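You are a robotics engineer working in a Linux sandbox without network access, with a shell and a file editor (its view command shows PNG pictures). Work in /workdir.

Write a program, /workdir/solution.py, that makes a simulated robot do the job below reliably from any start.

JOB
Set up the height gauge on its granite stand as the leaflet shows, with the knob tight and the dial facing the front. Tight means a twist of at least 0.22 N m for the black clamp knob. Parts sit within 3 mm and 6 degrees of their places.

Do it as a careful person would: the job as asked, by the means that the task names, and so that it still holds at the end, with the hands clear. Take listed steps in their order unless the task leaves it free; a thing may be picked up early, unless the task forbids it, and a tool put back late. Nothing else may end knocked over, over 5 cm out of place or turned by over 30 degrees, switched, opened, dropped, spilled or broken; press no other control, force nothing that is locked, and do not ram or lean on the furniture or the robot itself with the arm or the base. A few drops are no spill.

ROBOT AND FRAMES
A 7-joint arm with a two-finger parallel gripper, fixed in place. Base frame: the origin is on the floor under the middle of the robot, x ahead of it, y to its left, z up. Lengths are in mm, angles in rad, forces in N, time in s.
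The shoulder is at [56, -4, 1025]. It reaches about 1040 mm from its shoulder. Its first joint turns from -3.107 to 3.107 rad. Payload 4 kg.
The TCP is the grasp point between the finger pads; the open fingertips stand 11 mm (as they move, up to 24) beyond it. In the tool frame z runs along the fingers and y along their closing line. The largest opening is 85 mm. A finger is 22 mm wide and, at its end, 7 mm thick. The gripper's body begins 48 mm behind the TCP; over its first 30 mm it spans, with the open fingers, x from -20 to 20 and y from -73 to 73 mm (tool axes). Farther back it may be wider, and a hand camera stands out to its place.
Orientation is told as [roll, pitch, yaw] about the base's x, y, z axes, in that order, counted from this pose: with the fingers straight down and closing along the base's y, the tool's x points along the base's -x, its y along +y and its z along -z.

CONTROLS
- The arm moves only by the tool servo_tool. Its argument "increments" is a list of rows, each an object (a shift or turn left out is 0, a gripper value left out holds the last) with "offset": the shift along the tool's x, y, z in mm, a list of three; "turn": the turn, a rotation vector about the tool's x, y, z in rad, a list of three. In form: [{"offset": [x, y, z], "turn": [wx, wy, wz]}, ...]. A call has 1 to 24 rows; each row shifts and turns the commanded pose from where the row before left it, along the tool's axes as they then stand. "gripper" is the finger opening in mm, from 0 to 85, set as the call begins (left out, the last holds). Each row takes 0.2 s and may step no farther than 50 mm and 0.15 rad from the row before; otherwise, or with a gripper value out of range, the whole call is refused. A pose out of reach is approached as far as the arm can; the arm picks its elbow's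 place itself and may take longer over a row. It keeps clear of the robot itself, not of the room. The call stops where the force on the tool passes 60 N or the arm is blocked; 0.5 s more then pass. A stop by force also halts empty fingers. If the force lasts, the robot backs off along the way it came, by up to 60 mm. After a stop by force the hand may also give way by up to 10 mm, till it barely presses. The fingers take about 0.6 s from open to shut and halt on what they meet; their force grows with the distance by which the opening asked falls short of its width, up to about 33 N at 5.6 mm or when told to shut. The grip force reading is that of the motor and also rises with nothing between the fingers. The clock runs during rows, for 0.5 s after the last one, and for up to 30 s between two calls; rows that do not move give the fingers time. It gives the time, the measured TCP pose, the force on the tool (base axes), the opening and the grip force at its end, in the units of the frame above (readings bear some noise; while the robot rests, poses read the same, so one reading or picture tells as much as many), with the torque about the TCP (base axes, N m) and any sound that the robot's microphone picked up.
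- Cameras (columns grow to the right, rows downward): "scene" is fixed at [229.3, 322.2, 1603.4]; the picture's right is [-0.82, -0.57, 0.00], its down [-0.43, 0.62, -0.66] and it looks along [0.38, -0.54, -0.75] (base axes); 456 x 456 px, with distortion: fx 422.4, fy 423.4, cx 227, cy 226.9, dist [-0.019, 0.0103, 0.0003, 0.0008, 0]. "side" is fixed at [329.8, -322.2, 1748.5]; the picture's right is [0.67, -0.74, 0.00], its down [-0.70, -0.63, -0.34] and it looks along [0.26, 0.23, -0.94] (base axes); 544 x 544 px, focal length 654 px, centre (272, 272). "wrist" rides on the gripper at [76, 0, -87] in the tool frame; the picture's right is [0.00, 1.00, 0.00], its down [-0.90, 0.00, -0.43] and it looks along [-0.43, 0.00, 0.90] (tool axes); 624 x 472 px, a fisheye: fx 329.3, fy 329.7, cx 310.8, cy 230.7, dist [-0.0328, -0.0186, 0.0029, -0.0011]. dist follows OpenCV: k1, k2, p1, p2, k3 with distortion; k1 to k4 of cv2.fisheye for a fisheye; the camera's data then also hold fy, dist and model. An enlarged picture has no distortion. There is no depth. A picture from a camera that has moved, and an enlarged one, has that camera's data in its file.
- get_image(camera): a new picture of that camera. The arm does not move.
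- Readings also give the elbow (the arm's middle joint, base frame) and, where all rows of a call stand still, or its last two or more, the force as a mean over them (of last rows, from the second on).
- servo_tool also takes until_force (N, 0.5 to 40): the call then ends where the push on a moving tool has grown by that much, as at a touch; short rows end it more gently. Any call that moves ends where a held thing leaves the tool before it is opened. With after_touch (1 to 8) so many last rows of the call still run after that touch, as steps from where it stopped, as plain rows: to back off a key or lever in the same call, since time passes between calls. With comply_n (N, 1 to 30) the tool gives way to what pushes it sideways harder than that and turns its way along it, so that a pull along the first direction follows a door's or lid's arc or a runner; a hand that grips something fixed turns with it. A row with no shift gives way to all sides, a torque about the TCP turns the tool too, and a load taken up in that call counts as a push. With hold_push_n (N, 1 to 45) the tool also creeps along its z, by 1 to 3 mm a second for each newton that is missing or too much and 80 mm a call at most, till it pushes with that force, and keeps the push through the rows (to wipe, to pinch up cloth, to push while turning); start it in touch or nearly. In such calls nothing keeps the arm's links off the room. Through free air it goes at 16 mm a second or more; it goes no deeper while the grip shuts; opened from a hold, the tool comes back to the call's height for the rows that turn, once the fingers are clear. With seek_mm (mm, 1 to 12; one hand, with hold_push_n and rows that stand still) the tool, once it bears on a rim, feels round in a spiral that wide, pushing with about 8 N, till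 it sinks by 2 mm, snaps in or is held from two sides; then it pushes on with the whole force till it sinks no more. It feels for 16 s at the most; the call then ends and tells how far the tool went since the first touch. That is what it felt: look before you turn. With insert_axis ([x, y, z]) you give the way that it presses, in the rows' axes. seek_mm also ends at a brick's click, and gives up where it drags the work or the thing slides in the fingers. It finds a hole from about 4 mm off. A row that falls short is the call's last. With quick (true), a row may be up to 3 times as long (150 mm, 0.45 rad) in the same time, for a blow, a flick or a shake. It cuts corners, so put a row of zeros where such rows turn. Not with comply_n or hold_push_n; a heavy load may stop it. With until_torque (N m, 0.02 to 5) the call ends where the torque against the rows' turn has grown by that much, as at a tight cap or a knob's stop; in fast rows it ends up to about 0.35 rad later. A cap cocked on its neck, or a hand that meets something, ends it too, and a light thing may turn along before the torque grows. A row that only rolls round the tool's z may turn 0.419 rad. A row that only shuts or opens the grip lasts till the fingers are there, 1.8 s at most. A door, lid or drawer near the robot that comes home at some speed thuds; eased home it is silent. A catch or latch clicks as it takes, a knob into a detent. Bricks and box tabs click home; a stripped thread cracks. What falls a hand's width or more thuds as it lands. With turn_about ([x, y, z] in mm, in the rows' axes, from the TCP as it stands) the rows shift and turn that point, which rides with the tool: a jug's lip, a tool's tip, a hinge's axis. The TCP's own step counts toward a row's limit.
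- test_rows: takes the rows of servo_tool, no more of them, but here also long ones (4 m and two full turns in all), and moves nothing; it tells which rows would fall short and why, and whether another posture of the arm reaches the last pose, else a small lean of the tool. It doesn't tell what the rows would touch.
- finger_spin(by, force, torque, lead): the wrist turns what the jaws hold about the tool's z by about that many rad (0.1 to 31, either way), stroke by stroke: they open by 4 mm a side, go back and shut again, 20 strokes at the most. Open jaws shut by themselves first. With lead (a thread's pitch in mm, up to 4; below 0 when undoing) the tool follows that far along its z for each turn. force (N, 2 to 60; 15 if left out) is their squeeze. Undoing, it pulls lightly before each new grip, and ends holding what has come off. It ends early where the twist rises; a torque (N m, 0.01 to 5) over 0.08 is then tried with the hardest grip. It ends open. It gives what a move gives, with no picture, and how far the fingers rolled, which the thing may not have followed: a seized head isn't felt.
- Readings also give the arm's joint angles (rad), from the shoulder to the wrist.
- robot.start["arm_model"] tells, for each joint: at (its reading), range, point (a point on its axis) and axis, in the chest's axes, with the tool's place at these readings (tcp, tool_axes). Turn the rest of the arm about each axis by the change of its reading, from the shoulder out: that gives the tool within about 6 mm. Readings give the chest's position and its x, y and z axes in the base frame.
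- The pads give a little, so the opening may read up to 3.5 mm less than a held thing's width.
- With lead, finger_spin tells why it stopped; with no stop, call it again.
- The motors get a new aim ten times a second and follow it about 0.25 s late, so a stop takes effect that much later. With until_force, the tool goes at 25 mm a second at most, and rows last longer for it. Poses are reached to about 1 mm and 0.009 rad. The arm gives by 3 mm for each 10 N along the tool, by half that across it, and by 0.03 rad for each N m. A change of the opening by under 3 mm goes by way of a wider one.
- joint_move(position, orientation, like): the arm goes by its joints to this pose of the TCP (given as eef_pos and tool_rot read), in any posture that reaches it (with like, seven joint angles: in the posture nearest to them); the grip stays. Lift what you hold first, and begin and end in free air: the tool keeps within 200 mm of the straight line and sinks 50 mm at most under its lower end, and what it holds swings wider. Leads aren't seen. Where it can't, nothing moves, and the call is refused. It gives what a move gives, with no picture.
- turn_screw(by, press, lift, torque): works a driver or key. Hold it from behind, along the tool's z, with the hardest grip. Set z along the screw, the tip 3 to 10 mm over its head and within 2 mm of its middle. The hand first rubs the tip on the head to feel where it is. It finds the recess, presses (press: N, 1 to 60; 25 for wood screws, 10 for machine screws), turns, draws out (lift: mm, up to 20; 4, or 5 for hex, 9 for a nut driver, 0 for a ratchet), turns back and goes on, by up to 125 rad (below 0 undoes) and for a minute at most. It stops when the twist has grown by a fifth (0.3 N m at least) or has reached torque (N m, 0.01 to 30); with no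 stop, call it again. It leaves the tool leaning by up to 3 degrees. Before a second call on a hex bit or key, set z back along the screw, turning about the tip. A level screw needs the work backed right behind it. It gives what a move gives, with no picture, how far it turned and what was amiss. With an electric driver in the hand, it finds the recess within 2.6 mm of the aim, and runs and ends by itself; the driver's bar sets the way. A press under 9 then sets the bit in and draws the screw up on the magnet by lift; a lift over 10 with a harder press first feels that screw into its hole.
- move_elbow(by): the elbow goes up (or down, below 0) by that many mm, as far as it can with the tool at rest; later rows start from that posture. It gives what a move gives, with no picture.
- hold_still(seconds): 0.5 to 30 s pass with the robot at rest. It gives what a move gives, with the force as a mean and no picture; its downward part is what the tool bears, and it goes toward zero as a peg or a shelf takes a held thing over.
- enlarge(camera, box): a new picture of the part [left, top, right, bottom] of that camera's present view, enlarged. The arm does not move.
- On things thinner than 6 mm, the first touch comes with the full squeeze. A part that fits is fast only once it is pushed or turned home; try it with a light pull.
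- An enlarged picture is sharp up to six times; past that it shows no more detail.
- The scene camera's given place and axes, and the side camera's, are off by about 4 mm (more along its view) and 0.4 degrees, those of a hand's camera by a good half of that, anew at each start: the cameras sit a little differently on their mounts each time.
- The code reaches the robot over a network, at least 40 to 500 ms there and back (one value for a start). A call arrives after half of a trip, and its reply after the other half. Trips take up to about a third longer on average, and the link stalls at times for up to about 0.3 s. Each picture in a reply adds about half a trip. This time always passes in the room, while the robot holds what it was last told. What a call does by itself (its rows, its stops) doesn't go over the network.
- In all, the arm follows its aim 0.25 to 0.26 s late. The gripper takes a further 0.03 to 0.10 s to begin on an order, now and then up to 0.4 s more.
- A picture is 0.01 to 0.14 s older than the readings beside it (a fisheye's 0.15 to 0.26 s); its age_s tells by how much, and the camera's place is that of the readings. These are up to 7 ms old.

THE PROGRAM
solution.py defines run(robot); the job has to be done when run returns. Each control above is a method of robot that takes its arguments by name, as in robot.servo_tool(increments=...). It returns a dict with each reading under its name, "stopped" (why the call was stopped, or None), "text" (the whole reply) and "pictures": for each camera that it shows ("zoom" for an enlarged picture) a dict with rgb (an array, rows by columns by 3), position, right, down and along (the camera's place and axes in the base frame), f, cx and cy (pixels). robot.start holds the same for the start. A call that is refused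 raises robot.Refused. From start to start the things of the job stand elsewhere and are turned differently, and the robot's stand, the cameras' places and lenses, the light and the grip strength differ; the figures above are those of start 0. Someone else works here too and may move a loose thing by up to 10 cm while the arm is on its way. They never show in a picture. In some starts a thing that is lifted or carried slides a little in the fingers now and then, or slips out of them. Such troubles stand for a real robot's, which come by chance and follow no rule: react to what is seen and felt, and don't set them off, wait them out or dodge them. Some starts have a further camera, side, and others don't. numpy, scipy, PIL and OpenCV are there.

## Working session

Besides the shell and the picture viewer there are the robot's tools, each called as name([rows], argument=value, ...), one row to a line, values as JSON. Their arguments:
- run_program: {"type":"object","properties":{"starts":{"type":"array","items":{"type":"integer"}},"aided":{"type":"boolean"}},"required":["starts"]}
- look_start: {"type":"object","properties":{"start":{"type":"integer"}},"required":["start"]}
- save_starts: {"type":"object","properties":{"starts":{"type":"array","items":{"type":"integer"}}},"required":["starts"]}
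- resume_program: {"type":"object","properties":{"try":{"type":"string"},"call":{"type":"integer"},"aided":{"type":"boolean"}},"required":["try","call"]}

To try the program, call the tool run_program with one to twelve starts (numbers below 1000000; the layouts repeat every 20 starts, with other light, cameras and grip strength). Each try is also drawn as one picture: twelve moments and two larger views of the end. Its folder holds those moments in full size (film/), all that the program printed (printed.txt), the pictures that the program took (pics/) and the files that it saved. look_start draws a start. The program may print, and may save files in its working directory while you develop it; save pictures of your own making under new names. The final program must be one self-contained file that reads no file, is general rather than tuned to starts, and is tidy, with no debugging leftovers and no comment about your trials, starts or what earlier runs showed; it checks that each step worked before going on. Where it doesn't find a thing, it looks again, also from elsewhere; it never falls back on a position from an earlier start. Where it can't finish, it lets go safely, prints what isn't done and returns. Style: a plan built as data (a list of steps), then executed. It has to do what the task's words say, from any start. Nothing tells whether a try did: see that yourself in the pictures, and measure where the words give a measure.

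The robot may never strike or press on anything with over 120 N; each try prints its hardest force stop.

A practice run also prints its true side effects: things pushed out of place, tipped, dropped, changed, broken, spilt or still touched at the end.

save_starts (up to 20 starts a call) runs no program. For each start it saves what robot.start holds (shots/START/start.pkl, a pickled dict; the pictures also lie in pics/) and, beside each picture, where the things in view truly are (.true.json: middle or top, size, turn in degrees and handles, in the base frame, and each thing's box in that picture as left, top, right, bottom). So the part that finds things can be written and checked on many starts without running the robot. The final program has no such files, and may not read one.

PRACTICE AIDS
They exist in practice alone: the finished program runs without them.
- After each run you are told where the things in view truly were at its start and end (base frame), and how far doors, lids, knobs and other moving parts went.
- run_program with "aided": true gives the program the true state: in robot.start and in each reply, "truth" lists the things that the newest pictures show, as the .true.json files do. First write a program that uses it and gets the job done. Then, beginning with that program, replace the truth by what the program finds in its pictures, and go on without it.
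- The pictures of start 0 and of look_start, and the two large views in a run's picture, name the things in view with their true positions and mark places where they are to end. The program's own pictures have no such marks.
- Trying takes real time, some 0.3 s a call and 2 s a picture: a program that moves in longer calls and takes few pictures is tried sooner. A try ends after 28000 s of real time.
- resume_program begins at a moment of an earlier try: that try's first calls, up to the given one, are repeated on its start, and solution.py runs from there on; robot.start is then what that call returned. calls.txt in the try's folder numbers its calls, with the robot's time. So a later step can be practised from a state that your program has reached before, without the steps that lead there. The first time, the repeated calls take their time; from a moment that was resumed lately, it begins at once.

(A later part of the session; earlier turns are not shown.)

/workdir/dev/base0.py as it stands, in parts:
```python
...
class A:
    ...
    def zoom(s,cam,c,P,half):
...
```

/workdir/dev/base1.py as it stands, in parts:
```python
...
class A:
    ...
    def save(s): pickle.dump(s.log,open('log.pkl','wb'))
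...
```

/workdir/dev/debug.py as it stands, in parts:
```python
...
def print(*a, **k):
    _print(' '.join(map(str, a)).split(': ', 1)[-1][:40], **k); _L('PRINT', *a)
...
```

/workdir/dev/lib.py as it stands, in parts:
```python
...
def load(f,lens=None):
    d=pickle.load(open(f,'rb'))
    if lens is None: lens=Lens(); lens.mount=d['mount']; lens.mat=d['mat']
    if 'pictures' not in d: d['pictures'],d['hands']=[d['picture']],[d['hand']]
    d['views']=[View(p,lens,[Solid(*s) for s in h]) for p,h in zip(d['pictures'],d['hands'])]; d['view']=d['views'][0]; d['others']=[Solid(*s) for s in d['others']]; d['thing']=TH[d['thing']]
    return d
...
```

run_program(starts=[330,331,332,333,334,335,336,337,338,339])

```text
start 330: the program ran to its end; ended at 628 s after 243 calls; force stops 0; side effects: none; picture: runs/045_start330/film.png
truly, at the start (base frame, mm): granite gauge stand middle [697.0, -91.0, 831.0], turned 169.0 degrees; round anvil middle [679.0, 62.0, 752.0], turned 47.0 degrees; brass height sleeve middle [659.0, 140.0, 794.0], turned -51.0 degrees; blue gauge arm middle [499.0, -216.0, 752.0], turned 34.0 degrees; dial gauge middle [769.0, -258.0, 801.0], turned -76.0 degrees; black clamp knob middle [684.0, -243.0, 751.0], turned 118.0 degrees; anvil holder middle [570.0, 90.0, 747.0], turned -90.0 degrees; blue hose plug middle [525.0, 345.0, 748.0], turned -176.0 degrees; green hose plug middle [575.0, 345.0, 748.0], turned -176.0 degrees; red hose plug middle [625.0, 345.0, 748.0], turned -176.0 degrees; yellow hose plug middle [675.0, 345.0, 748.0], turned -176.0 degrees
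truly, at the end (base frame, mm): granite gauge stand middle [697.0, -91.0, 831.0], turned 169.0 degrees; round anvil middle [703.0, -61.0, 780.0], turned -63.0 degrees; brass height sleeve middle [690.0, -125.0, 832.0], turned -83.0 degrees; blue gauge arm middle [696.0, -95.0, 898.0], turned 168.0 degrees; dial gauge middle [703.0, -62.0, 923.0], turned 168.0 degrees; black clamp knob middle [690.0, -125.0, 921.0], turned 54.0 degrees; anvil holder middle [570.0, 90.0, 747.0], turned -90.0 degrees
The height gauge is set up.

start 331: the program ran to its end; ended at 1110 s after 446 calls; force stops 0; side effects: none; picture: runs/045_start331/film.png
truly, at the start (base frame, mm): granite gauge stand middle [671.0, -90.0, 831.0], turned 87.0 degrees; round anvil middle [541.0, -88.0, 752.0], turned 132.0 degrees; brass height sleeve middle [460.0, -159.0, 794.0], turned -151.0 degrees; blue gauge arm middle [443.0, 43.0, 752.0], turned 2.0 degrees; dial gauge middle [735.0, -222.0, 801.0], turned -92.0 degrees; black clamp knob middle [515.0, -311.0, 751.0], turned 10.0 degrees; anvil holder middle [520.0, 90.0, 747.0], turned -90.0 degrees; blue hose plug middle [475.0, 345.0, 748.0], turned -176.0 degrees; green hose plug middle [525.0, 345.0, 748.0], turned -176.0 degrees; red hose plug middle [575.0, 345.0, 748.0], turned -176.0 degrees; yellow hose plug middle [625.0, 345.0, 748.0], turned -176.0 degrees
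truly, at the end (base frame, mm): granite gauge stand middle [671.0, -90.0, 831.0], turned 87.0 degrees; round anvil middle [701.0, -92.0, 780.0], turned 31.0 degrees; brass height sleeve middle [636.0, -88.0, 832.0], turned -138.0 degrees; blue gauge arm middle [667.0, -90.0, 898.0], turned 87.0 degrees; dial gauge middle [701.0, -91.0, 923.0], turned 87.0 degrees; black clamp knob middle [636.0, -88.0, 921.0], turned 15.0 degrees; anvil holder middle [520.0, 90.0, 747.0], turned -90.0 degrees
put the dial gauge into the arm, facing the front: the dial gauge slipped out of the fingers
The height gauge is set up.

start 332: the program ran to its end; ended at 787 s after 299 calls; force stops 0; side effects: none; picture: runs/045_start332/film.png
truly, at the start (base frame, mm): granite gauge stand middle [501.0, -117.0, 831.0], turned 158.0 degrees; round anvil middle [357.0, -87.0, 752.0], turned -57.0 degrees; brass height sleeve middle [439.0, 170.0, 794.0], turned -6.0 degrees; blue gauge arm middle [643.0, -397.0, 752.0], turned -49.0 degrees; dial gauge middle [638.0, -195.0, 749.0], turned -174.0 degrees; black clamp knob middle [396.0, -307.0, 751.0], turned -90.0 degrees; gauge holder middle [597.0, -285.0, 764.0], turned -81.0 degrees
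truly, at the end (base frame, mm): granite gauge stand middle [501.0, -117.0, 831.0], turned 158.0 degrees; round anvil middle [512.0, -90.0, 780.0], turned -25.0 degrees; brass height sleeve middle [488.0, -150.0, 832.0], turned -54.0 degrees; blue gauge arm middle [499.0, -121.0, 898.0], turned 158.0 degrees; dial gauge middle [512.0, -89.0, 923.0], turned 158.0 degrees; black clamp knob middle [488.0, -150.0, 921.0], turned -89.0 degrees; anvil holder middle [420.0, 40.0, 747.0], turned -90.0 degrees
put the arm onto the column: the blue arm slipped out of the fingers
put the arm onto the column: the blue arm slipped out of the fingers
The height gauge is set up.

start 333: the program ran to its end; ended at 1166 s after 462 calls; force stops 0; side effects: none; picture: runs/045_start333/film.png
truly, at the start (base frame, mm): granite gauge stand middle [700.0, -95.0, 831.0], turned 90.0 degrees; round anvil middle [750.0, 27.0, 752.0], turned -52.0 degrees; brass height sleeve middle [668.0, 104.0, 794.0], turned 107.0 degrees; blue gauge arm middle [559.0, -224.0, 752.0], turned 81.0 degrees; dial gauge middle [744.0, -244.0, 801.0], turned -115.0 degrees; black clamp knob middle [656.0, -308.0, 751.0], turned 50.0 degrees; blue hose plug middle [525.0, 295.0, 748.0], turned -176.0 degrees; green hose plug middle [575.0, 295.0, 748.0], turned -176.0 degrees; anvil holder middle [570.0, 40.0, 747.0], turned -90.0 degrees; red hose plug middle [625.0, 295.0, 748.0], turned -176.0 degrees; yellow hose plug middle [675.0, 295.0, 748.0], turned -176.0 degrees
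truly, at the end (base frame, mm): granite gauge stand middle [700.0, -95.0, 831.0], turned 90.0 degrees; round anvil middle [730.0, -94.0, 780.0], turned -155.0 degrees; brass height sleeve middle [665.0, -94.0, 832.0], turned -76.0 degrees; blue gauge arm middle [696.0, -95.0, 898.0], turned -90.0 degrees; dial gauge middle [730.0, -95.0, 923.0], turned 90.0 degrees; black clamp knob middle [665.0, -95.0, 921.0], turned 5.0 degrees; anvil holder middle [570.0, 40.0, 747.0], turned -90.0 degrees
put the anvil into the socket: the round anvil slipped out of the fingers
put the sleeve over the column: the brass sleeve slipped out of the fingers
put the arm onto the column: the blue arm slipped out of the fingers
put the arm onto the column: the blue arm slipped out of the fingers
put the arm onto the column: the blue arm slipped out of the fingers
put the dial gauge into the arm, facing the front: the dial gauge slid to the fingertips
The height gauge is set up.

start 334: the program ran to its end; ended at 588 s after 232 calls; force stops 0; side effects: none; picture: runs/045_start334/film.png
truly, at the start (base frame, mm): granite gauge stand middle [714.0, -3.0, 831.0], turned -108.0 degrees; round anvil middle [522.0, 2.0, 752.0], turned 158.0 degrees; brass height sleeve middle [708.0, 177.0, 794.0], turned -97.0 degrees; blue gauge arm middle [547.0, -140.0, 752.0], turned -49.0 degrees; dial gauge middle [752.0, -170.0, 801.0], turned -92.0 degrees; black clamp knob middle [571.0, -277.0, 751.0], turned 53.0 degrees; anvil holder middle [570.0, 140.0, 747.0], turned -90.0 degrees; gauge holder middle [752.0, -170.0, 764.0], turned -92.0 degrees; leaflet middle [952.0, 25.0, 873.0], turned -81.0 degrees
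truly, at the end (base frame, mm): granite gauge stand middle [714.0, -3.0, 831.0], turned -108.0 degrees; round anvil middle [685.0, 6.0, 780.0], turned -168.0 degrees; brass height sleeve middle [747.0, -14.0, 832.0], turned -119.0 degrees; blue gauge arm middle [718.0, -4.0, 898.0], turned -108.0 degrees; dial gauge middle [685.0, 6.0, 923.0], turned -108.0 degrees; black clamp knob middle [747.0, -14.0, 921.0], turned 53.0 degrees; anvil holder middle [570.0, 140.0, 747.0], turned -90.0 degrees
The height gauge is set up.

start 335: the program ran to its end; ended at 610 s after 251 calls; force stops 0; side effects: none; picture: runs/045_start335/film.png
truly, at the start (base frame, mm): granite gauge stand middle [589.0, 46.0, 831.0], turned -129.0 degrees; round anvil middle [589.0, 269.0, 752.0], turned -93.0 degrees; brass height sleeve middle [518.0, 268.0, 794.0], turned 96.0 degrees; blue gauge arm middle [398.0, 185.0, 752.0], turned 169.0 degrees; dial gauge middle [543.0, -114.0, 801.0], turned -111.0 degrees; black clamp knob middle [654.0, -221.0, 751.0], turned 96.0 degrees; anvil holder middle [470.0, 190.0, 747.0], turned -90.0 degrees; blue hose plug middle [425.0, 445.0, 748.0], turned -176.0 degrees; green hose plug middle [475.0, 445.0, 748.0], turned -176.0 degrees; red hose plug middle [525.0, 445.0, 748.0], turned -176.0 degrees; yellow hose plug middle [575.0, 445.0, 748.0], turned -176.0 degrees; gauge holder middle [543.0, -115.0, 764.0], turned -111.0 degrees
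truly, at the end (base frame, mm): granite gauge stand middle [589.0, 104.0, 831.0], turned -128.0 degrees; round anvil middle [566.0, 123.0, 780.0], turned -38.0 degrees; brass height sleeve middle [617.0, 83.0, 832.0], turned 81.0 degrees; blue gauge arm middle [593.0, 102.0, 898.0], turned -128.0 degrees; dial gauge middle [566.0, 123.0, 923.0], turned -128.0 degrees; black clamp knob middle [617.0, 83.0, 921.0], turned 101.0 degrees; gauge holder middle [544.0, -114.0, 764.0], turned -111.0 degrees; anvil holder middle [470.0, 190.0, 747.0], turned -90.0 degrees
measure the stand: the stand is not where it was
The height gauge is set up.

start 336: the program ran to its end; ended at 692 s after 285 calls; force stops 0; side effects: none; picture: runs/045_start336/film.png
truly, at the start (base frame, mm): granite gauge stand middle [625.0, 17.0, 831.0], turned -101.0 degrees; round anvil middle [421.0, 292.0, 752.0], turned 51.0 degrees; brass height sleeve middle [553.0, 329.0, 794.0], turned -138.0 degrees; blue gauge arm middle [625.0, 181.0, 752.0], turned -108.0 degrees; dial gauge middle [693.0, -167.0, 801.0], turned -126.0 degrees; black clamp knob middle [478.0, -89.0, 751.0], turned 27.0 degrees; anvil holder middle [470.0, 190.0, 747.0], turned -90.0 degrees; gauge holder middle [694.0, -167.0, 764.0], turned -126.0 degrees
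truly, at the end (base frame, mm): granite gauge stand middle [626.0, 17.0, 831.0], turned -102.0 degrees; round anvil middle [596.0, 23.0, 780.0], turned 49.0 degrees; brass height sleeve middle [659.0, 10.0, 832.0], turned -171.0 degrees; blue gauge arm middle [630.0, 16.0, 898.0], turned -102.0 degrees; dial gauge middle [596.0, 23.0, 923.0], turned -103.0 degrees; black clamp knob middle [660.0, 10.0, 921.0], turned 24.0 degrees; anvil holder middle [470.0, 190.0, 747.0], turned -90.0 degrees
put the arm onto the column: the blue arm slipped out of the fingers
The height gauge is set up.

start 337: the program ran to its end; ended at 598 s after 236 calls; force stops 0; side effects: none; picture: runs/045_start337/film.png
truly, at the start (base frame, mm): granite gauge stand middle [623.0, 7.0, 831.0], turned -99.0 degrees; round anvil middle [475.0, 44.0, 752.0], turned -18.0 degrees; brass height sleeve middle [607.0, 175.0, 794.0], turned 151.0 degrees; blue gauge arm middle [472.0, -204.0, 752.0], turned 155.0 degrees; dial gauge middle [657.0, -171.0, 801.0], turned -94.0 degrees; black clamp knob middle [732.0, -240.0, 751.0], turned -110.0 degrees; gauge holder middle [657.0, -171.0, 764.0], turned -94.0 degrees; anvil holder middle [520.0, 140.0, 747.0], turned -90.0 degrees
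truly, at the end (base frame, mm): granite gauge stand middle [623.0, 7.0, 831.0], turned -99.0 degrees; round anvil middle [594.0, 12.0, 780.0], turned 10.0 degrees; brass height sleeve middle [657.0, 1.0, 832.0], turned 141.0 degrees; blue gauge arm middle [628.0, 6.0, 898.0], turned -100.0 degrees; dial gauge middle [594.0, 12.0, 923.0], turned -99.0 degrees; black clamp knob middle [658.0, 1.0, 921.0], turned -106.0 degrees; anvil holder middle [520.0, 140.0, 747.0], turned -90.0 degrees
The height gauge is set up.

start 338: the program ran to its end; ended at 592 s after 225 calls; force stops 0; side effects: none; picture: runs/045_start338/film.png
truly, at the start (base frame, mm): granite gauge stand middle [610.0, 66.0, 831.0], turned -102.0 degrees; round anvil middle [440.0, 58.0, 752.0], turned 77.0 degrees; brass height sleeve middle [405.0, 137.0, 794.0], turned -159.0 degrees; blue gauge arm middle [550.0, -167.0, 752.0], turned 169.0 degrees; dial gauge middle [632.0, -195.0, 801.0], turned -75.0 degrees; black clamp knob middle [459.0, -148.0, 751.0], turned 65.0 degrees; anvil holder middle [470.0, 190.0, 747.0], turned -90.0 degrees
truly, at the end (base frame, mm): granite gauge stand middle [610.0, 66.0, 831.0], turned -102.0 degrees; round anvil middle [581.0, 72.0, 780.0], turned 134.0 degrees; brass height sleeve middle [645.0, 59.0, 832.0], turned -173.0 degrees; blue gauge arm middle [614.0, 66.0, 898.0], turned -102.0 degrees; dial gauge middle [581.0, 73.0, 923.0], turned -102.0 degrees; black clamp knob middle [644.0, 59.0, 921.0], turned 92.0 degrees; anvil holder middle [470.0, 190.0, 747.0], turned -90.0 degrees
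The height gauge is set up.

start 339: the program ran to its end; ended at 593 s after 229 calls; force stops 0; side effects: none; picture: runs/045_start339/film.png
truly, at the start (base frame, mm): granite gauge stand middle [589.0, -99.0, 831.0], turned -106.0 degrees; round anvil middle [520.0, 172.0, 752.0], turned -176.0 degrees; brass height sleeve middle [656.0, 37.0, 794.0], turned 127.0 degrees; blue gauge arm middle [431.0, -121.0, 752.0], turned -149.0 degrees; dial gauge middle [645.0, -280.0, 801.0], turned -107.0 degrees; black clamp knob middle [518.0, -285.0, 751.0], turned 153.0 degrees; gauge holder middle [645.0, -280.0, 764.0], turned -107.0 degrees
truly, at the end (base frame, mm): granite gauge stand middle [589.0, -99.0, 831.0], turned -106.0 degrees; round anvil middle [560.0, -91.0, 780.0], turned -173.0 degrees; brass height sleeve middle [622.0, -108.0, 832.0], turned 102.0 degrees; blue gauge arm middle [593.0, -100.0, 898.0], turned -106.0 degrees; dial gauge middle [560.0, -91.0, 923.0], turned -105.0 degrees; black clamp knob middle [622.0, -109.0, 921.0], turned 150.0 degrees; anvil holder middle [470.0, 90.0, 747.0], turned -90.0 degrees
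The height gauge is set up.
```

```bash
cd /workdir; cmp solution.py dev/final_045.py && echo same; sed -n 112,130p src/b_things.py; ls runs/045_start333 runs/045_start333/film
```

```text
same
    [rod(16, 0, 108, "brass")],
    [arc(radius, z, spacing=1.5) for radius in (15.75, 11.6) for z in (0, 108)],
    rests=[(UP * 0, 1), (Y * PI / 2, 36)], paint="brass", outlined=[0],
    marks=[rod(11, -0.1, 108.1)], twin=turn(Y * PI, UP * 54),
    grips=[(shift(z=z), 32, [(8, 0), (3, 0)]) for z in (86, 62)])

ARM = Thing(
    "blue arm",
    [box((-17, 17), (-81, 19), (0, 24), "blue")],
    box_edges((-16.95, 16.95), (-81.1, 18.9), [0.2, 23.8], 8)
    + [curve for z in (0, 24) for curve in
       (arc(10.43, z, span=D_ARC, spacing=1), line((-6, 7.37, z), (6, 7.37, z), spacing=1),
        arc(4.33, z, DIAL_HOLE, spacing=1.2))],
    rests=[(UP * 0, 36), (Y * PI / 2, 36)], paint="blue",
    marks=[rod(9.5, -0.1, 24.1, "hole", shift(y=-1)), rod(4.4, -0.1, 24.1, "hole", DIAL_HOLE)],
    grips=[(shift(y=y, z=12) @ roll @ turn(UP * side * PI / 2), width, [(8, 0), (5, 0), (2, 0)]) for side in (-1, 1)
           for y, roll, width in ((-18, HERE, 34), (-50, HERE, 34), (-31, shift(x=10) @ turn(Y * PI / 2), 24))],
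    twin=turn(Y * PI, UP * 12))

runs/045_start333:
calls.txt
film
film.png
pics
printed.txt
solution.py

runs/045_start333/film:
00_0s.png
01_44s.png
02_87s.png
03_114s.png
04_180s.png
05_254s.png
06_361s.png
07_504s.png
08_699s.png
09_860s.png
10_1023s.png
11_1166s.png
```

View /workdir/runs/045_start333/film.png

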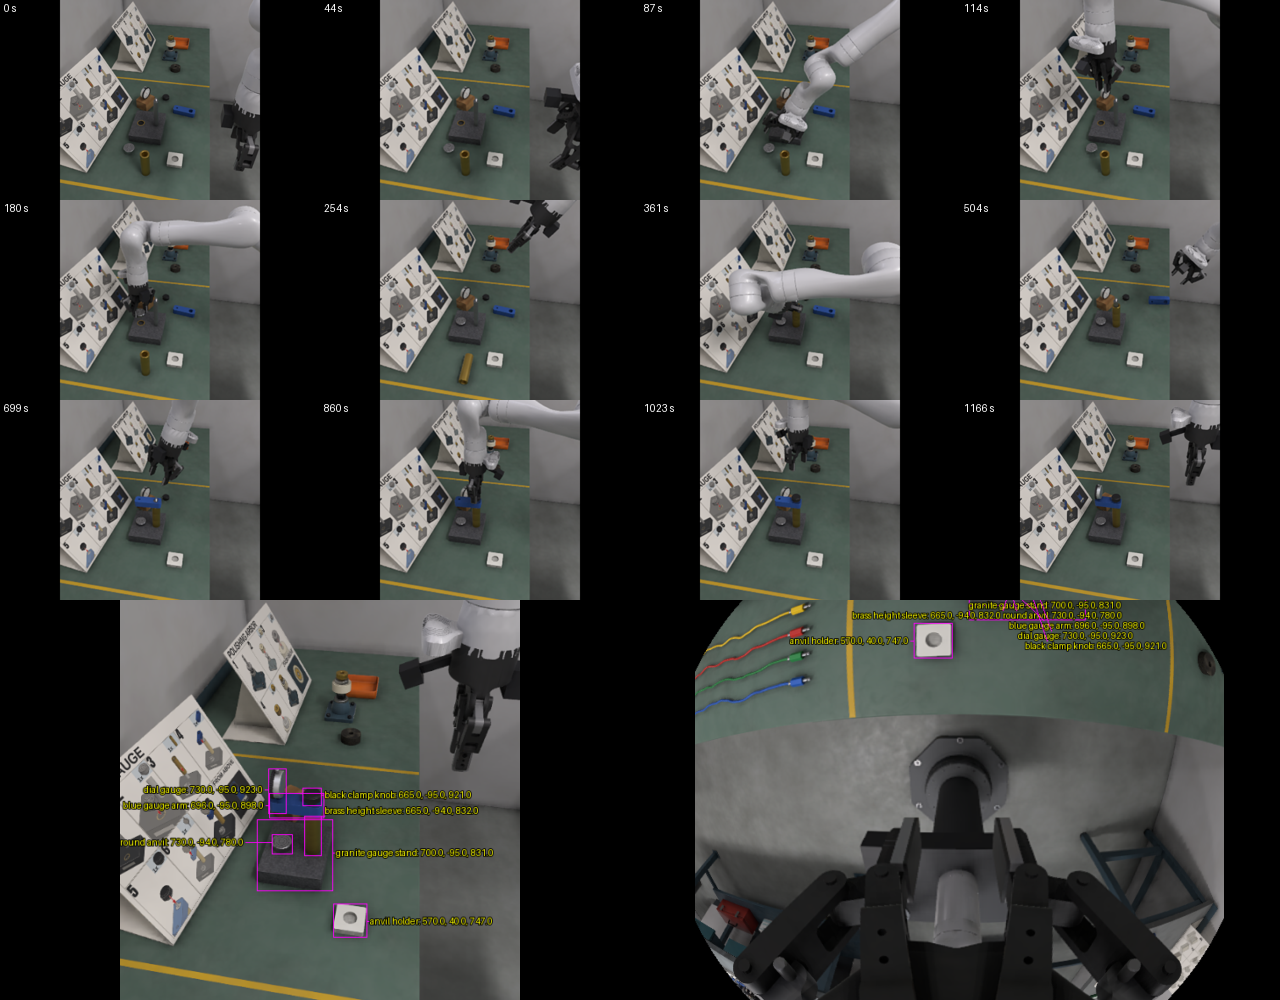

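```bash
cd /workdir; python - <<'E'
import numpy as np, glob, json
from PIL import Image
R={330:[(697,-91,169),(703,-61),(690,-125),(696,-95,168),(703,-62,168),(690,-125)],
331:[(671,-90,87),(701,-92),(636,-88),(667,-90,87),(701,-91,87),(636,-88)],
332:[(501,-117,158),(512,-90),(488,-150),(499,-121,158),(512,-89,158),(488,-150)],
333:[(700,-95,90),(730,-94),(665,-94),(696,-95,-90),(730,-95,90),(665,-95)],
334:[(714,-3,-108),(685,6),(747,-14),(718,-4,-108),(685,6,-108),(747,-14)],
335:[(589,104,-128),(566,123),(617,83),(593,102,-128),(566,123,-128),(617,83)],
336:[(626,17,-102),(596,23),(659,10),(630,16,-102),(596,23,-103),(660,10)],
337:[(623,7,-99),(594,12),(657,1),(628,6,-100),(594,12,-99),(658,1)],
338:[(610,66,-102),(581,72),(645,59),(614,66,-102),(581,73,-102),(644,59)],
339:[(589,-99,-106),(560,-91),(622,-108),(593,-100,-106),(560,-91,-105),(622,-109)]}
for s,(st,*P) in R.items():
    a=np.radians(st[2]); y=np.array([-np.sin(a),np.cos(a)])
    print(s,[round(float(np.linalg.norm(np.array(p[:2])-st[:2]-k*y)),1) for p,k in zip(P,(-30,35,4,-30,35))],[p[2]-st[2] for p in P if len(p)>2])
def blue(run):
    out=[]
    for f in sorted(glob.glob(f'runs/{run}/pics/*zoom.png')):
        im=np.array(Image.open(f).convert('RGB').resize((80,80))).astype(int)
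        b=((im[...,2]>im[...,0]+45)&(im[...,2]>im[...,1]+25)).mean()
        p=json.load(open(f[:-4]+'.json'))
        if b>0.1: out.append((f,round(b,2),p['position']))
    return out
A=blue('045_start333'); B=blue('041_start273')
for x in A: print(x[0][-12:],*x[1:])
print(); 
for x in B: print(x[0][-12:],*x[1:])
E
```

```text
330 [0.6, 0.5, 0.2, 0.5, 0.5] [-1, -1]
331 [0.4, 0.2, 0.2, 0.6, 0.2] [0, 0]
332 [0.8, 0.6, 0.6, 0.3, 0.6] [0, 0]
333 [1.0, 1.0, 0.0, 0.0, 0.0] [-180, 0]
334 [0.5, 0.3, 0.3, 0.5, 0.3] [0, 0]
335 [0.8, 0.7, 1.0, 0.8, 0.7] [0, 0]
336 [0.7, 1.3, 0.2, 0.7, 0.4] [0, -1]
337 [0.7, 0.8, 1.1, 0.7, 0.7] [-1, 0]
338 [0.4, 0.8, 0.8, 0.8, 0.4] [0, 0]
339 [0.3, 0.9, 0.2, 0.3, 0.7] [0, 1]
241_zoom.png 0.16 [665.1, -267.0, 954.2]
245_zoom.png 0.16 [621.0, -234.0, 909.0]
251_zoom.png 0.14 [620.0, -232.5, 861.3]
266_zoom.png 0.11 [444.6, -131.7, 1045.9]
273_zoom.png 0.13 [417.1, -316.2, 923.5]
304_zoom.png 0.12 [515.2, -329.5, 925.0]
327_zoom.png 0.11 [441.0, -284.6, 1040.6]
333_zoom.png 0.17 [587.9, -176.5, 908.9]
339_zoom.png 0.14 [587.7, -177.2, 861.9]
345_zoom.png 0.13 [757.9, -95.5, 1075.4]
346_zoom.png 0.26 [757.9, -95.5, 1075.4]
355_zoom.png 0.16 [749.4, -94.1, 1059.1]
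359_zoom.png 0.16 [587.6, -152.1, 1102.8]
379_zoom.png 0.13 [738.9, -113.8, 1073.6]
390_zoom.png 0.14 [741.5, -92.5, 1083.7]
393_zoom.png 0.3 [596.4, -25.2, 1081.8]
397_zoom.png 0.1 [737.7, -114.2, 1087.0]
410_zoom.png 0.11 [747.9, -107.1, 1079.8]
415_zoom.png 0.18 [566.2, 50.7, 1141.5]
476_zoom.png 0.15 [639.7, -5.6, 1124.4]
515_zoom.png 0.2 [639.4, -5.2, 1125.8]

136_zoom.png 0.17 [665.3, -267.9, 960.9]
140_zoom.png 0.18 [622.1, -234.1, 909.7]
150_zoom.png 0.15 [622.9, -233.5, 861.0]
155_zoom.png 0.14 [759.5, -94.7, 1075.3]
156_zoom.png 0.27 [759.5, -94.7, 1075.2]
165_zoom.png 0.15 [758.9, -96.0, 1052.9]
168_zoom.png 0.18 [583.5, -152.5, 1099.3]
191_zoom.png 0.15 [740.1, -114.3, 1074.7]
201_zoom.png 0.16 [743.0, -92.7, 1086.0]
204_zoom.png 0.27 [579.8, -140.4, 1081.5]
208_zoom.png 0.15 [738.6, -115.3, 1086.4]
223_zoom.png 0.26 [581.4, -140.5, 1072.9]
228_zoom.png 0.19 [566.2, 51.8, 1139.6]
275_zoom.png 0.16 [639.7, -6.2, 1124.8]
279_zoom.png 0.11 [735.8, -86.7, 1117.0]
321_zoom.png 0.21 [639.9, -5.9, 1123.3]
```

```bash
cd /workdir; python - <<'E'
from PIL import Image
fs=['041_start273/pics/168_zoom.png','041_start273/pics/228_zoom.png','045_start333/pics/359_zoom.png','045_start333/pics/415_zoom.png']
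W=Image.new('RGB',(1200,1200))
for i,f in enumerate(fs): W.paste(Image.open('runs/'+f).convert('RGB').resize((600,600)),(i%2*600,i//2*600))
W.save('/tmp/m.png')
E
```

```text
(no output)
```

View /tmp/m.png

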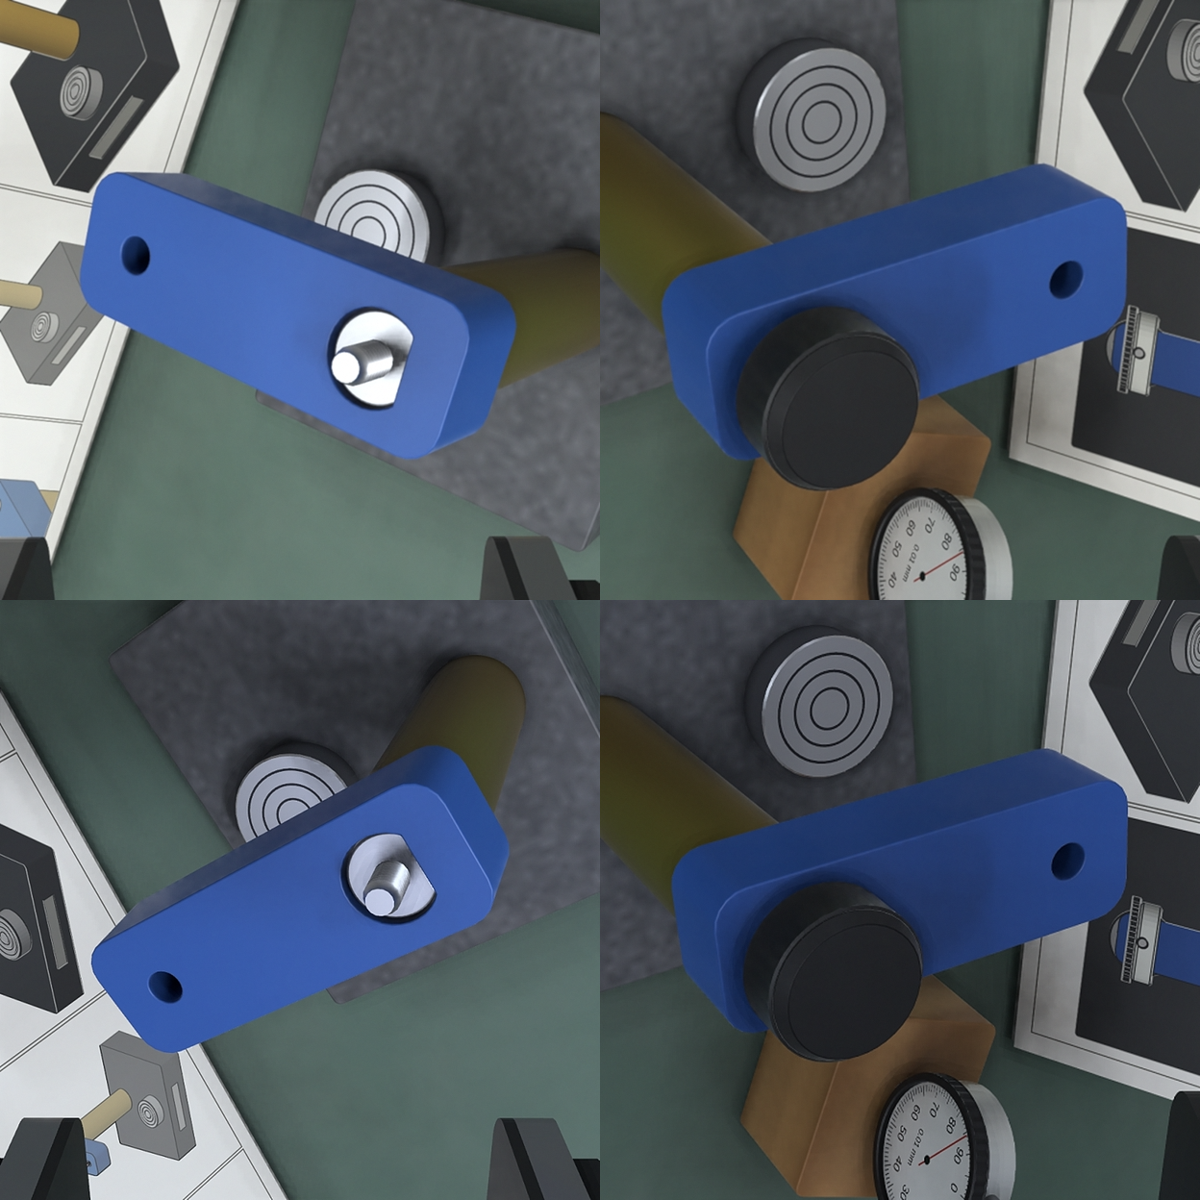

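run_program(starts=[340,341,342,343,344,345,346,347,348,349])

```text
start 340: the program ran to its end; ended at 584 s after 222 calls; force stops 0; side effects: none; picture: runs/046_start340/film.png
truly, at the start (base frame, mm): granite gauge stand middle [653.0, -102.0, 831.0], turned 103.0 degrees; round anvil middle [480.0, -69.0, 752.0], turned 65.0 degrees; brass height sleeve middle [470.0, -178.0, 794.0], turned -98.0 degrees; blue gauge arm middle [601.0, -366.0, 752.0], turned -96.0 degrees; dial gauge middle [717.0, -245.0, 801.0], turned 177.0 degrees; black clamp knob middle [533.0, -234.0, 751.0], turned -99.0 degrees
truly, at the end (base frame, mm): granite gauge stand middle [652.0, -102.0, 831.0], turned 103.0 degrees; round anvil middle [682.0, -96.0, 780.0], turned 38.0 degrees; brass height sleeve middle [618.0, -110.0, 832.0], turned -93.0 degrees; blue gauge arm middle [648.0, -103.0, 898.0], turned 102.0 degrees; dial gauge middle [681.0, -96.0, 923.0], turned 103.0 degrees; black clamp knob middle [618.0, -110.0, 921.0], turned -135.0 degrees; anvil holder middle [520.0, 90.0, 747.0], turned -90.0 degrees
The height gauge is set up.

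start 341: the program ran to its end; ended at 574 s after 224 calls; force stops 0; side effects: none; picture: runs/046_start341/film.png
truly, at the start (base frame, mm): granite gauge stand middle [550.0, -4.0, 831.0], turned -96.0 degrees; round anvil middle [513.0, 234.0, 752.0], turned 22.0 degrees; brass height sleeve middle [617.0, 163.0, 794.0], turned -152.0 degrees; blue gauge arm middle [388.0, -7.0, 752.0], turned -107.0 degrees; dial gauge middle [582.0, -182.0, 801.0], turned -106.0 degrees; black clamp knob middle [426.0, -210.0, 751.0], turned -104.0 degrees; anvil holder middle [420.0, 190.0, 747.0], turned -90.0 degrees; red hose plug middle [475.0, 445.0, 748.0], turned -176.0 degrees; green hose plug middle [425.0, 445.0, 748.0], turned -176.0 degrees; yellow hose plug middle [525.0, 445.0, 748.0], turned -176.0 degrees; blue hose plug middle [375.0, 445.0, 748.0], turned -176.0 degrees
truly, at the end (base frame, mm): granite gauge stand middle [550.0, -4.0, 831.0], turned -97.0 degrees; round anvil middle [520.0, 0.0, 780.0], turned 38.0 degrees; brass height sleeve middle [584.0, -8.0, 832.0], turned -171.0 degrees; blue gauge arm middle [554.0, -4.0, 898.0], turned -97.0 degrees; dial gauge middle [520.0, 0.0, 923.0], turned -97.0 degrees; black clamp knob middle [585.0, -8.0, 921.0], turned -113.0 degrees; anvil holder middle [420.0, 190.0, 747.0], turned -90.0 degrees; gauge holder middle [582.0, -182.0, 764.0], turned -106.0 degrees; leaflet middle [779.0, -58.0, 873.0], turned -88.0 degrees
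The height gauge is set up.

start 342: the program ran to its end; ended at 629 s after 256 calls; force stops 0; side effects: none; picture: runs/046_start342/film.png
truly, at the start (base frame, mm): granite gauge stand middle [530.0, 30.0, 831.0], turned -90.0 degrees; round anvil middle [387.0, 28.0, 752.0], turned -117.0 degrees; brass height sleeve middle [634.0, 8.0, 794.0], turned 59.0 degrees; blue gauge arm middle [371.0, -84.0, 752.0], turned 166.0 degrees; dial gauge middle [620.0, -167.0, 801.0], turned -98.0 degrees; black clamp knob middle [500.0, -163.0, 751.0], turned -36.0 degrees; anvil holder middle [420.0, 190.0, 747.0], turned -90.0 degrees; green hose plug middle [425.0, 444.0, 748.0], turned -176.0 degrees; red hose plug middle [475.0, 444.0, 748.0], turned -176.0 degrees; blue hose plug middle [375.0, 444.0, 748.0], turned -176.0 degrees; yellow hose plug middle [525.0, 444.0, 748.0], turned -176.0 degrees
truly, at the end (base frame, mm): granite gauge stand middle [530.0, 30.0, 831.0], turned -90.0 degrees; round anvil middle [500.0, 30.0, 780.0], turned -85.0 degrees; brass height sleeve middle [565.0, 30.0, 832.0], turned 35.0 degrees; blue gauge arm middle [534.0, 30.0, 898.0], turned -90.0 degrees; dial gauge middle [500.0, 30.0, 923.0], turned -91.0 degrees; black clamp knob middle [565.0, 30.0, 921.0], turned -32.0 degrees; anvil holder middle [420.0, 190.0, 747.0], turned -90.0 degrees; gauge holder middle [621.0, -167.0, 764.0], turned -98.0 degrees
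put the anvil into the socket: the round anvil slipped out of the fingers
The height gauge is set up.

start 343: the program ran to its end; ended at 643 s after 232 calls; force stops 0; side effects: none; picture: runs/046_start343/film.png
truly, at the start (base frame, mm): granite gauge stand middle [609.0, -166.0, 831.0], turned -26.0 degrees; round anvil middle [591.0, 34.0, 752.0], turned 32.0 degrees; brass height sleeve middle [543.0, -303.0, 794.0], turned -26.0 degrees; blue gauge arm middle [449.0, -197.0, 752.0], turned 15.0 degrees; dial gauge middle [645.0, -386.0, 801.0], turned -77.0 degrees; black clamp knob middle [382.0, -393.0, 751.0], turned -37.0 degrees; gauge holder middle [645.0, -386.0, 764.0], turned -77.0 degrees; anvil holder middle [470.0, -10.0, 747.0], turned -90.0 degrees; leaflet middle [828.0, -196.0, 873.0], turned -89.0 degrees
truly, at the end (base frame, mm): granite gauge stand middle [609.0, -166.0, 831.0], turned -26.0 degrees; round anvil middle [596.0, -192.0, 780.0], turned -44.0 degrees; brass height sleeve middle [625.0, -134.0, 832.0], turned 3.0 degrees; blue gauge arm middle [611.0, -162.0, 898.0], turned -27.0 degrees; dial gauge middle [596.0, -192.0, 923.0], turned -26.0 degrees; black clamp knob middle [625.0, -134.0, 921.0], turned -24.0 degrees; anvil holder middle [470.0, -10.0, 747.0], turned -90.0 degrees; blue hose plug middle [425.0, 245.0, 748.0], turned -176.0 degrees; green hose plug middle [475.0, 245.0, 748.0], turned -176.0 degrees
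The height gauge is set up.

start 344: the program ran to its end; ended at 882 s after 458 calls; force stops 0; side effects: none; picture: runs/046_start344/film.png
truly, at the start (base frame, mm): granite gauge stand middle [658.0, -129.0, 831.0], turned -83.0 degrees; round anvil middle [697.0, 155.0, 752.0], turned 70.0 degrees; brass height sleeve middle [471.0, -65.0, 794.0], turned -39.0 degrees; blue gauge arm middle [538.0, -63.0, 752.0], turned -6.0 degrees; dial gauge middle [705.0, -314.0, 801.0], turned -101.0 degrees; black clamp knob middle [554.0, -268.0, 751.0], turned 6.0 degrees; anvil holder middle [570.0, 40.0, 747.0], turned -90.0 degrees; gauge holder middle [705.0, -314.0, 764.0], turned -101.0 degrees; leaflet middle [895.0, -189.0, 873.0], turned -94.0 degrees
truly, at the end (base frame, mm): granite gauge stand middle [712.0, -97.0, 831.0], turned -83.0 degrees; round anvil middle [683.0, -101.0, 780.0], turned -65.0 degrees; brass height sleeve middle [747.0, -92.0, 832.0], turned -22.0 degrees; blue gauge arm middle [716.0, -96.0, 898.0], turned -83.0 degrees; dial gauge middle [682.0, -100.0, 923.0], turned -83.0 degrees; black clamp knob middle [747.0, -92.0, 921.0], turned 4.0 degrees; anvil holder middle [570.0, 40.0, 747.0], turned -90.0 degrees
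measure the stand: the stand is not where it was
The height gauge is set up.

start 345: the program ran to its end; ended at 640 s after 234 calls; force stops 0; side effects: none; picture: runs/046_start345/film.png
truly, at the start (base frame, mm): granite gauge stand middle [627.0, -95.0, 831.0], turned -97.0 degrees; round anvil middle [688.0, 69.0, 752.0], turned 28.0 degrees; brass height sleeve middle [477.0, -100.0, 794.0], turned -119.0 degrees; blue gauge arm middle [462.0, -240.0, 752.0], turned -147.0 degrees; dial gauge middle [671.0, -296.0, 801.0], turned -67.0 degrees; black clamp knob middle [582.0, -237.0, 751.0], turned 22.0 degrees; anvil holder middle [520.0, 90.0, 747.0], turned -90.0 degrees; blue hose plug middle [475.0, 344.0, 748.0], turned -176.0 degrees; green hose plug middle [525.0, 344.0, 748.0], turned -176.0 degrees
truly, at the end (base frame, mm): granite gauge stand middle [627.0, -95.0, 831.0], turned -97.0 degrees; round anvil middle [597.0, -92.0, 780.0], turned -34.0 degrees; brass height sleeve middle [662.0, -99.0, 832.0], turned -106.0 degrees; blue gauge arm middle [632.0, -95.0, 898.0], turned -97.0 degrees; dial gauge middle [598.0, -91.0, 923.0], turned -96.0 degrees; black clamp knob middle [662.0, -99.0, 921.0], turned 60.0 degrees; anvil holder middle [520.0, 90.0, 747.0], turned -90.0 degrees
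The height gauge is set up.

start 346: the program ran to its end; ended at 585 s after 234 calls; force stops 0; side effects: none; picture: runs/046_start346/film.png
truly, at the start (base frame, mm): granite gauge stand middle [703.0, -44.0, 831.0], turned -112.0 degrees; round anvil middle [766.0, 99.0, 752.0], turned 178.0 degrees; brass height sleeve middle [551.0, -100.0, 794.0], turned -48.0 degrees; blue gauge arm middle [536.0, 25.0, 752.0], turned -96.0 degrees; dial gauge middle [711.0, -236.0, 801.0], turned -107.0 degrees; black clamp knob middle [609.0, -230.0, 751.0], turned 48.0 degrees
truly, at the end (base frame, mm): granite gauge stand middle [703.0, -44.0, 831.0], turned -113.0 degrees; round anvil middle [675.0, -32.0, 780.0], turned -176.0 degrees; brass height sleeve middle [735.0, -57.0, 832.0], turned -52.0 degrees; blue gauge arm middle [707.0, -45.0, 898.0], turned -113.0 degrees; dial gauge middle [675.0, -32.0, 923.0], turned -112.0 degrees; black clamp knob middle [735.0, -57.0, 921.0], turned 142.0 degrees; anvil holder middle [570.0, 140.0, 747.0], turned -90.0 degrees
The height gauge is set up.

start 347: the program ran to its end; ended at 590 s after 234 calls; force stops 0; side effects: none; picture: runs/046_start347/film.png
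truly, at the start (base frame, mm): granite gauge stand middle [570.0, -1.0, 831.0], turned -106.0 degrees; round anvil middle [583.0, 266.0, 752.0], turned -32.0 degrees; brass height sleeve middle [486.0, -181.0, 794.0], turned 76.0 degrees; blue gauge arm middle [396.0, 4.0, 752.0], turned 1.0 degrees; dial gauge middle [602.0, -162.0, 801.0], turned -108.0 degrees; black clamp knob middle [568.0, -271.0, 751.0], turned -132.0 degrees; gauge holder middle [602.0, -162.0, 764.0], turned -108.0 degrees; leaflet middle [797.0, -64.0, 873.0], turned -86.0 degrees; anvil holder middle [470.0, 140.0, 747.0], turned -90.0 degrees; worn felt middle [540.0, -480.0, 752.0], turned -90.0 degrees
truly, at the end (base frame, mm): granite gauge stand middle [570.0, -1.0, 831.0], turned -106.0 degrees; round anvil middle [541.0, 8.0, 780.0], turned -33.0 degrees; brass height sleeve middle [603.0, -10.0, 832.0], turned 98.0 degrees; blue gauge arm middle [574.0, -2.0, 898.0], turned -106.0 degrees; dial gauge middle [541.0, 7.0, 923.0], turned -106.0 degrees; black clamp knob middle [603.0, -10.0, 921.0], turned -88.0 degrees; anvil holder middle [470.0, 140.0, 747.0], turned -90.0 degrees; gauge holder middle [602.0, -163.0, 764.0], turned -108.0 degrees
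The height gauge is set up.

start 348: the program ran to its end; ended at 692 s after 292 calls; force stops 0; side effects: none; picture: runs/046_start348/film.png
truly, at the start (base frame, mm): granite gauge stand middle [639.0, 22.0, 831.0], turned 77.0 degrees; round anvil middle [507.0, 30.0, 752.0], turned 147.0 degrees; brass height sleeve middle [634.0, 190.0, 794.0], turned -36.0 degrees; blue gauge arm middle [488.0, -63.0, 752.0], turned -53.0 degrees; dial gauge middle [682.0, -190.0, 801.0], turned -78.0 degrees; black clamp knob middle [462.0, -205.0, 751.0], turned -84.0 degrees; worn felt middle [590.0, -430.0, 752.0], turned -90.0 degrees; brass hand nut middle [640.0, -580.0, 869.0], turned -90.0 degrees; steel flange middle [640.0, -580.0, 854.0], turned -90.0 degrees; gauge holder middle [682.0, -190.0, 764.0], turned -78.0 degrees; new felt middle [640.0, -580.0, 836.0], turned -90.0 degrees
truly, at the end (base frame, mm): granite gauge stand middle [643.0, -56.0, 831.0], turned 75.0 degrees; round anvil middle [671.0, -64.0, 780.0], turned 167.0 degrees; brass height sleeve middle [609.0, -47.0, 832.0], turned -56.0 degrees; blue gauge arm middle [638.0, -55.0, 898.0], turned 74.0 degrees; dial gauge middle [671.0, -65.0, 923.0], turned 75.0 degrees; black clamp knob middle [609.0, -47.0, 921.0], turned -82.0 degrees; anvil holder middle [520.0, 190.0, 747.0], turned -90.0 degrees
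measure the stand: the stand is not where it was
put the arm onto the column: the blue arm slipped out of the fingers
The height gauge is set up.

start 349: the program ran to its end; ended at 678 s after 264 calls; force stops 0; side effects: none; picture: runs/046_start349/film.png
truly, at the start (base frame, mm): granite gauge stand middle [663.0, -29.0, 831.0], turned -92.0 degrees; round anvil middle [525.0, 65.0, 752.0], turned 93.0 degrees; brass height sleeve middle [695.0, 123.0, 794.0], turned -126.0 degrees; blue gauge arm middle [491.0, -217.0, 752.0], turned 45.0 degrees; dial gauge middle [704.0, -203.0, 801.0], turned -66.0 degrees; black clamp knob middle [584.0, -228.0, 751.0], turned 144.0 degrees; gauge holder middle [704.0, -203.0, 764.0], turned -66.0 degrees; worn felt middle [590.0, -480.0, 752.0], turned -90.0 degrees; brass hand nut middle [640.0, -630.0, 869.0], turned -90.0 degrees; steel flange middle [640.0, -630.0, 854.0], turned -90.0 degrees; new felt middle [640.0, -630.0, 836.0], turned -90.0 degrees
truly, at the end (base frame, mm): granite gauge stand middle [663.0, -29.0, 831.0], turned -92.0 degrees; round anvil middle [633.0, -28.0, 780.0], turned -156.0 degrees; brass height sleeve middle [698.0, -30.0, 832.0], turned -136.0 degrees; blue gauge arm middle [667.0, -29.0, 898.0], turned -92.0 degrees; dial gauge middle [633.0, -28.0, 923.0], turned -92.0 degrees; black clamp knob middle [698.0, -30.0, 921.0], turned 143.0 degrees; anvil holder middle [520.0, 140.0, 747.0], turned -90.0 degrees
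put the anvil into the socket: the round anvil is not where it was
The height gauge is set up.
```

```bash
cd /workdir; cmp solution.py dev/final_045.py && cmp solution.py runs/046_start344/solution.py && echo same; python - <<'E'
import numpy as np
R={340:[(652,-102,103),(682,-96),(618,-110),(648,-103,102),(681,-96,103),(618,-110)],
341:[(550,-4,-97),(520,0),(584,-8),(554,-4,-97),(520,0,-97),(585,-8)],
342:[(530,30,-90),(500,30),(565,30),(534,30,-90),(500,30,-91),(565,30)],
343:[(609,-166,-26),(596,-192),(625,-134),(611,-162,-27),(596,-192,-26),(625,-134)],
344:[(712,-97,-83),(683,-101),(747,-92),(716,-96,-83),(682,-100,-83),(747,-92)],
345:[(627,-95,-97),(597,-92),(662,-99),(632,-95,-97),(598,-91,-96),(662,-99)],
346:[(703,-44,-113),(675,-32),(735,-57),(707,-45,-113),(675,-32,-112),(735,-57)],
347:[(570,-1,-106),(541,8),(603,-10),(574,-2,-106),(541,7,-106),(603,-10)],
348:[(643,-56,75),(671,-64),(609,-47),(638,-55,74),(671,-65,75),(609,-47)],
349:[(663,-29,-92),(633,-28),(698,-30),(667,-29,-92),(633,-28,-92),(698,-30)]}
for s,(st,*P) in R.items():
    a=np.radians(st[2]); y=np.array([-np.sin(a),np.cos(a)])
    print(s,[round(float(np.linalg.norm(np.array(p[:2])-st[:2]-k*y)),1) for p,k in zip(P,(-30,35,4,-30,35))],[p[2]-st[2] for p in P if len(p)>2])
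E
grep -c "slipped" runs/04[56]_start*/printed.txt | grep -v ":0"; grep -c "not where" runs/04[56]_start*/printed.txt | grep -v ":0"
```

```text
same
340 [1.1, 0.2, 0.1, 0.8, 0.2] [-1, 0]
341 [0.4, 0.8, 0.5, 0.4, 0.4] [0, 0]
342 [0.0, 0.0, 0.0, 0.0, 0.0] [0, -1]
343 [1.0, 0.9, 0.5, 1.0, 0.9] [-1, 0]
344 [0.8, 0.8, 0.5, 0.7, 0.8] [0, 0]
345 [0.7, 0.4, 1.1, 0.8, 0.4] [0, 1]
346 [0.5, 0.7, 0.6, 0.5, 0.7] [0, 1]
347 [0.7, 0.9, 0.2, 0.3, 0.9] [0, 0]
348 [1.0, 0.2, 1.1, 1.6, 0.2] [-1, 0]
349 [0.1, 0.2, 0.1, 0.1, 0.2] [0, 0]
runs/045_start331/printed.txt:1
runs/045_start332/printed.txt:2
runs/045_start333/printed.txt:5
runs/045_start336/printed.txt:1
runs/046_start342/printed.txt:1
runs/046_start348/printed.txt:1
runs/045_start335/printed.txt:1
runs/046_start344/printed.txt:1
runs/046_start348/printed.txt:1
runs/046_start349/printed.txt:1
```

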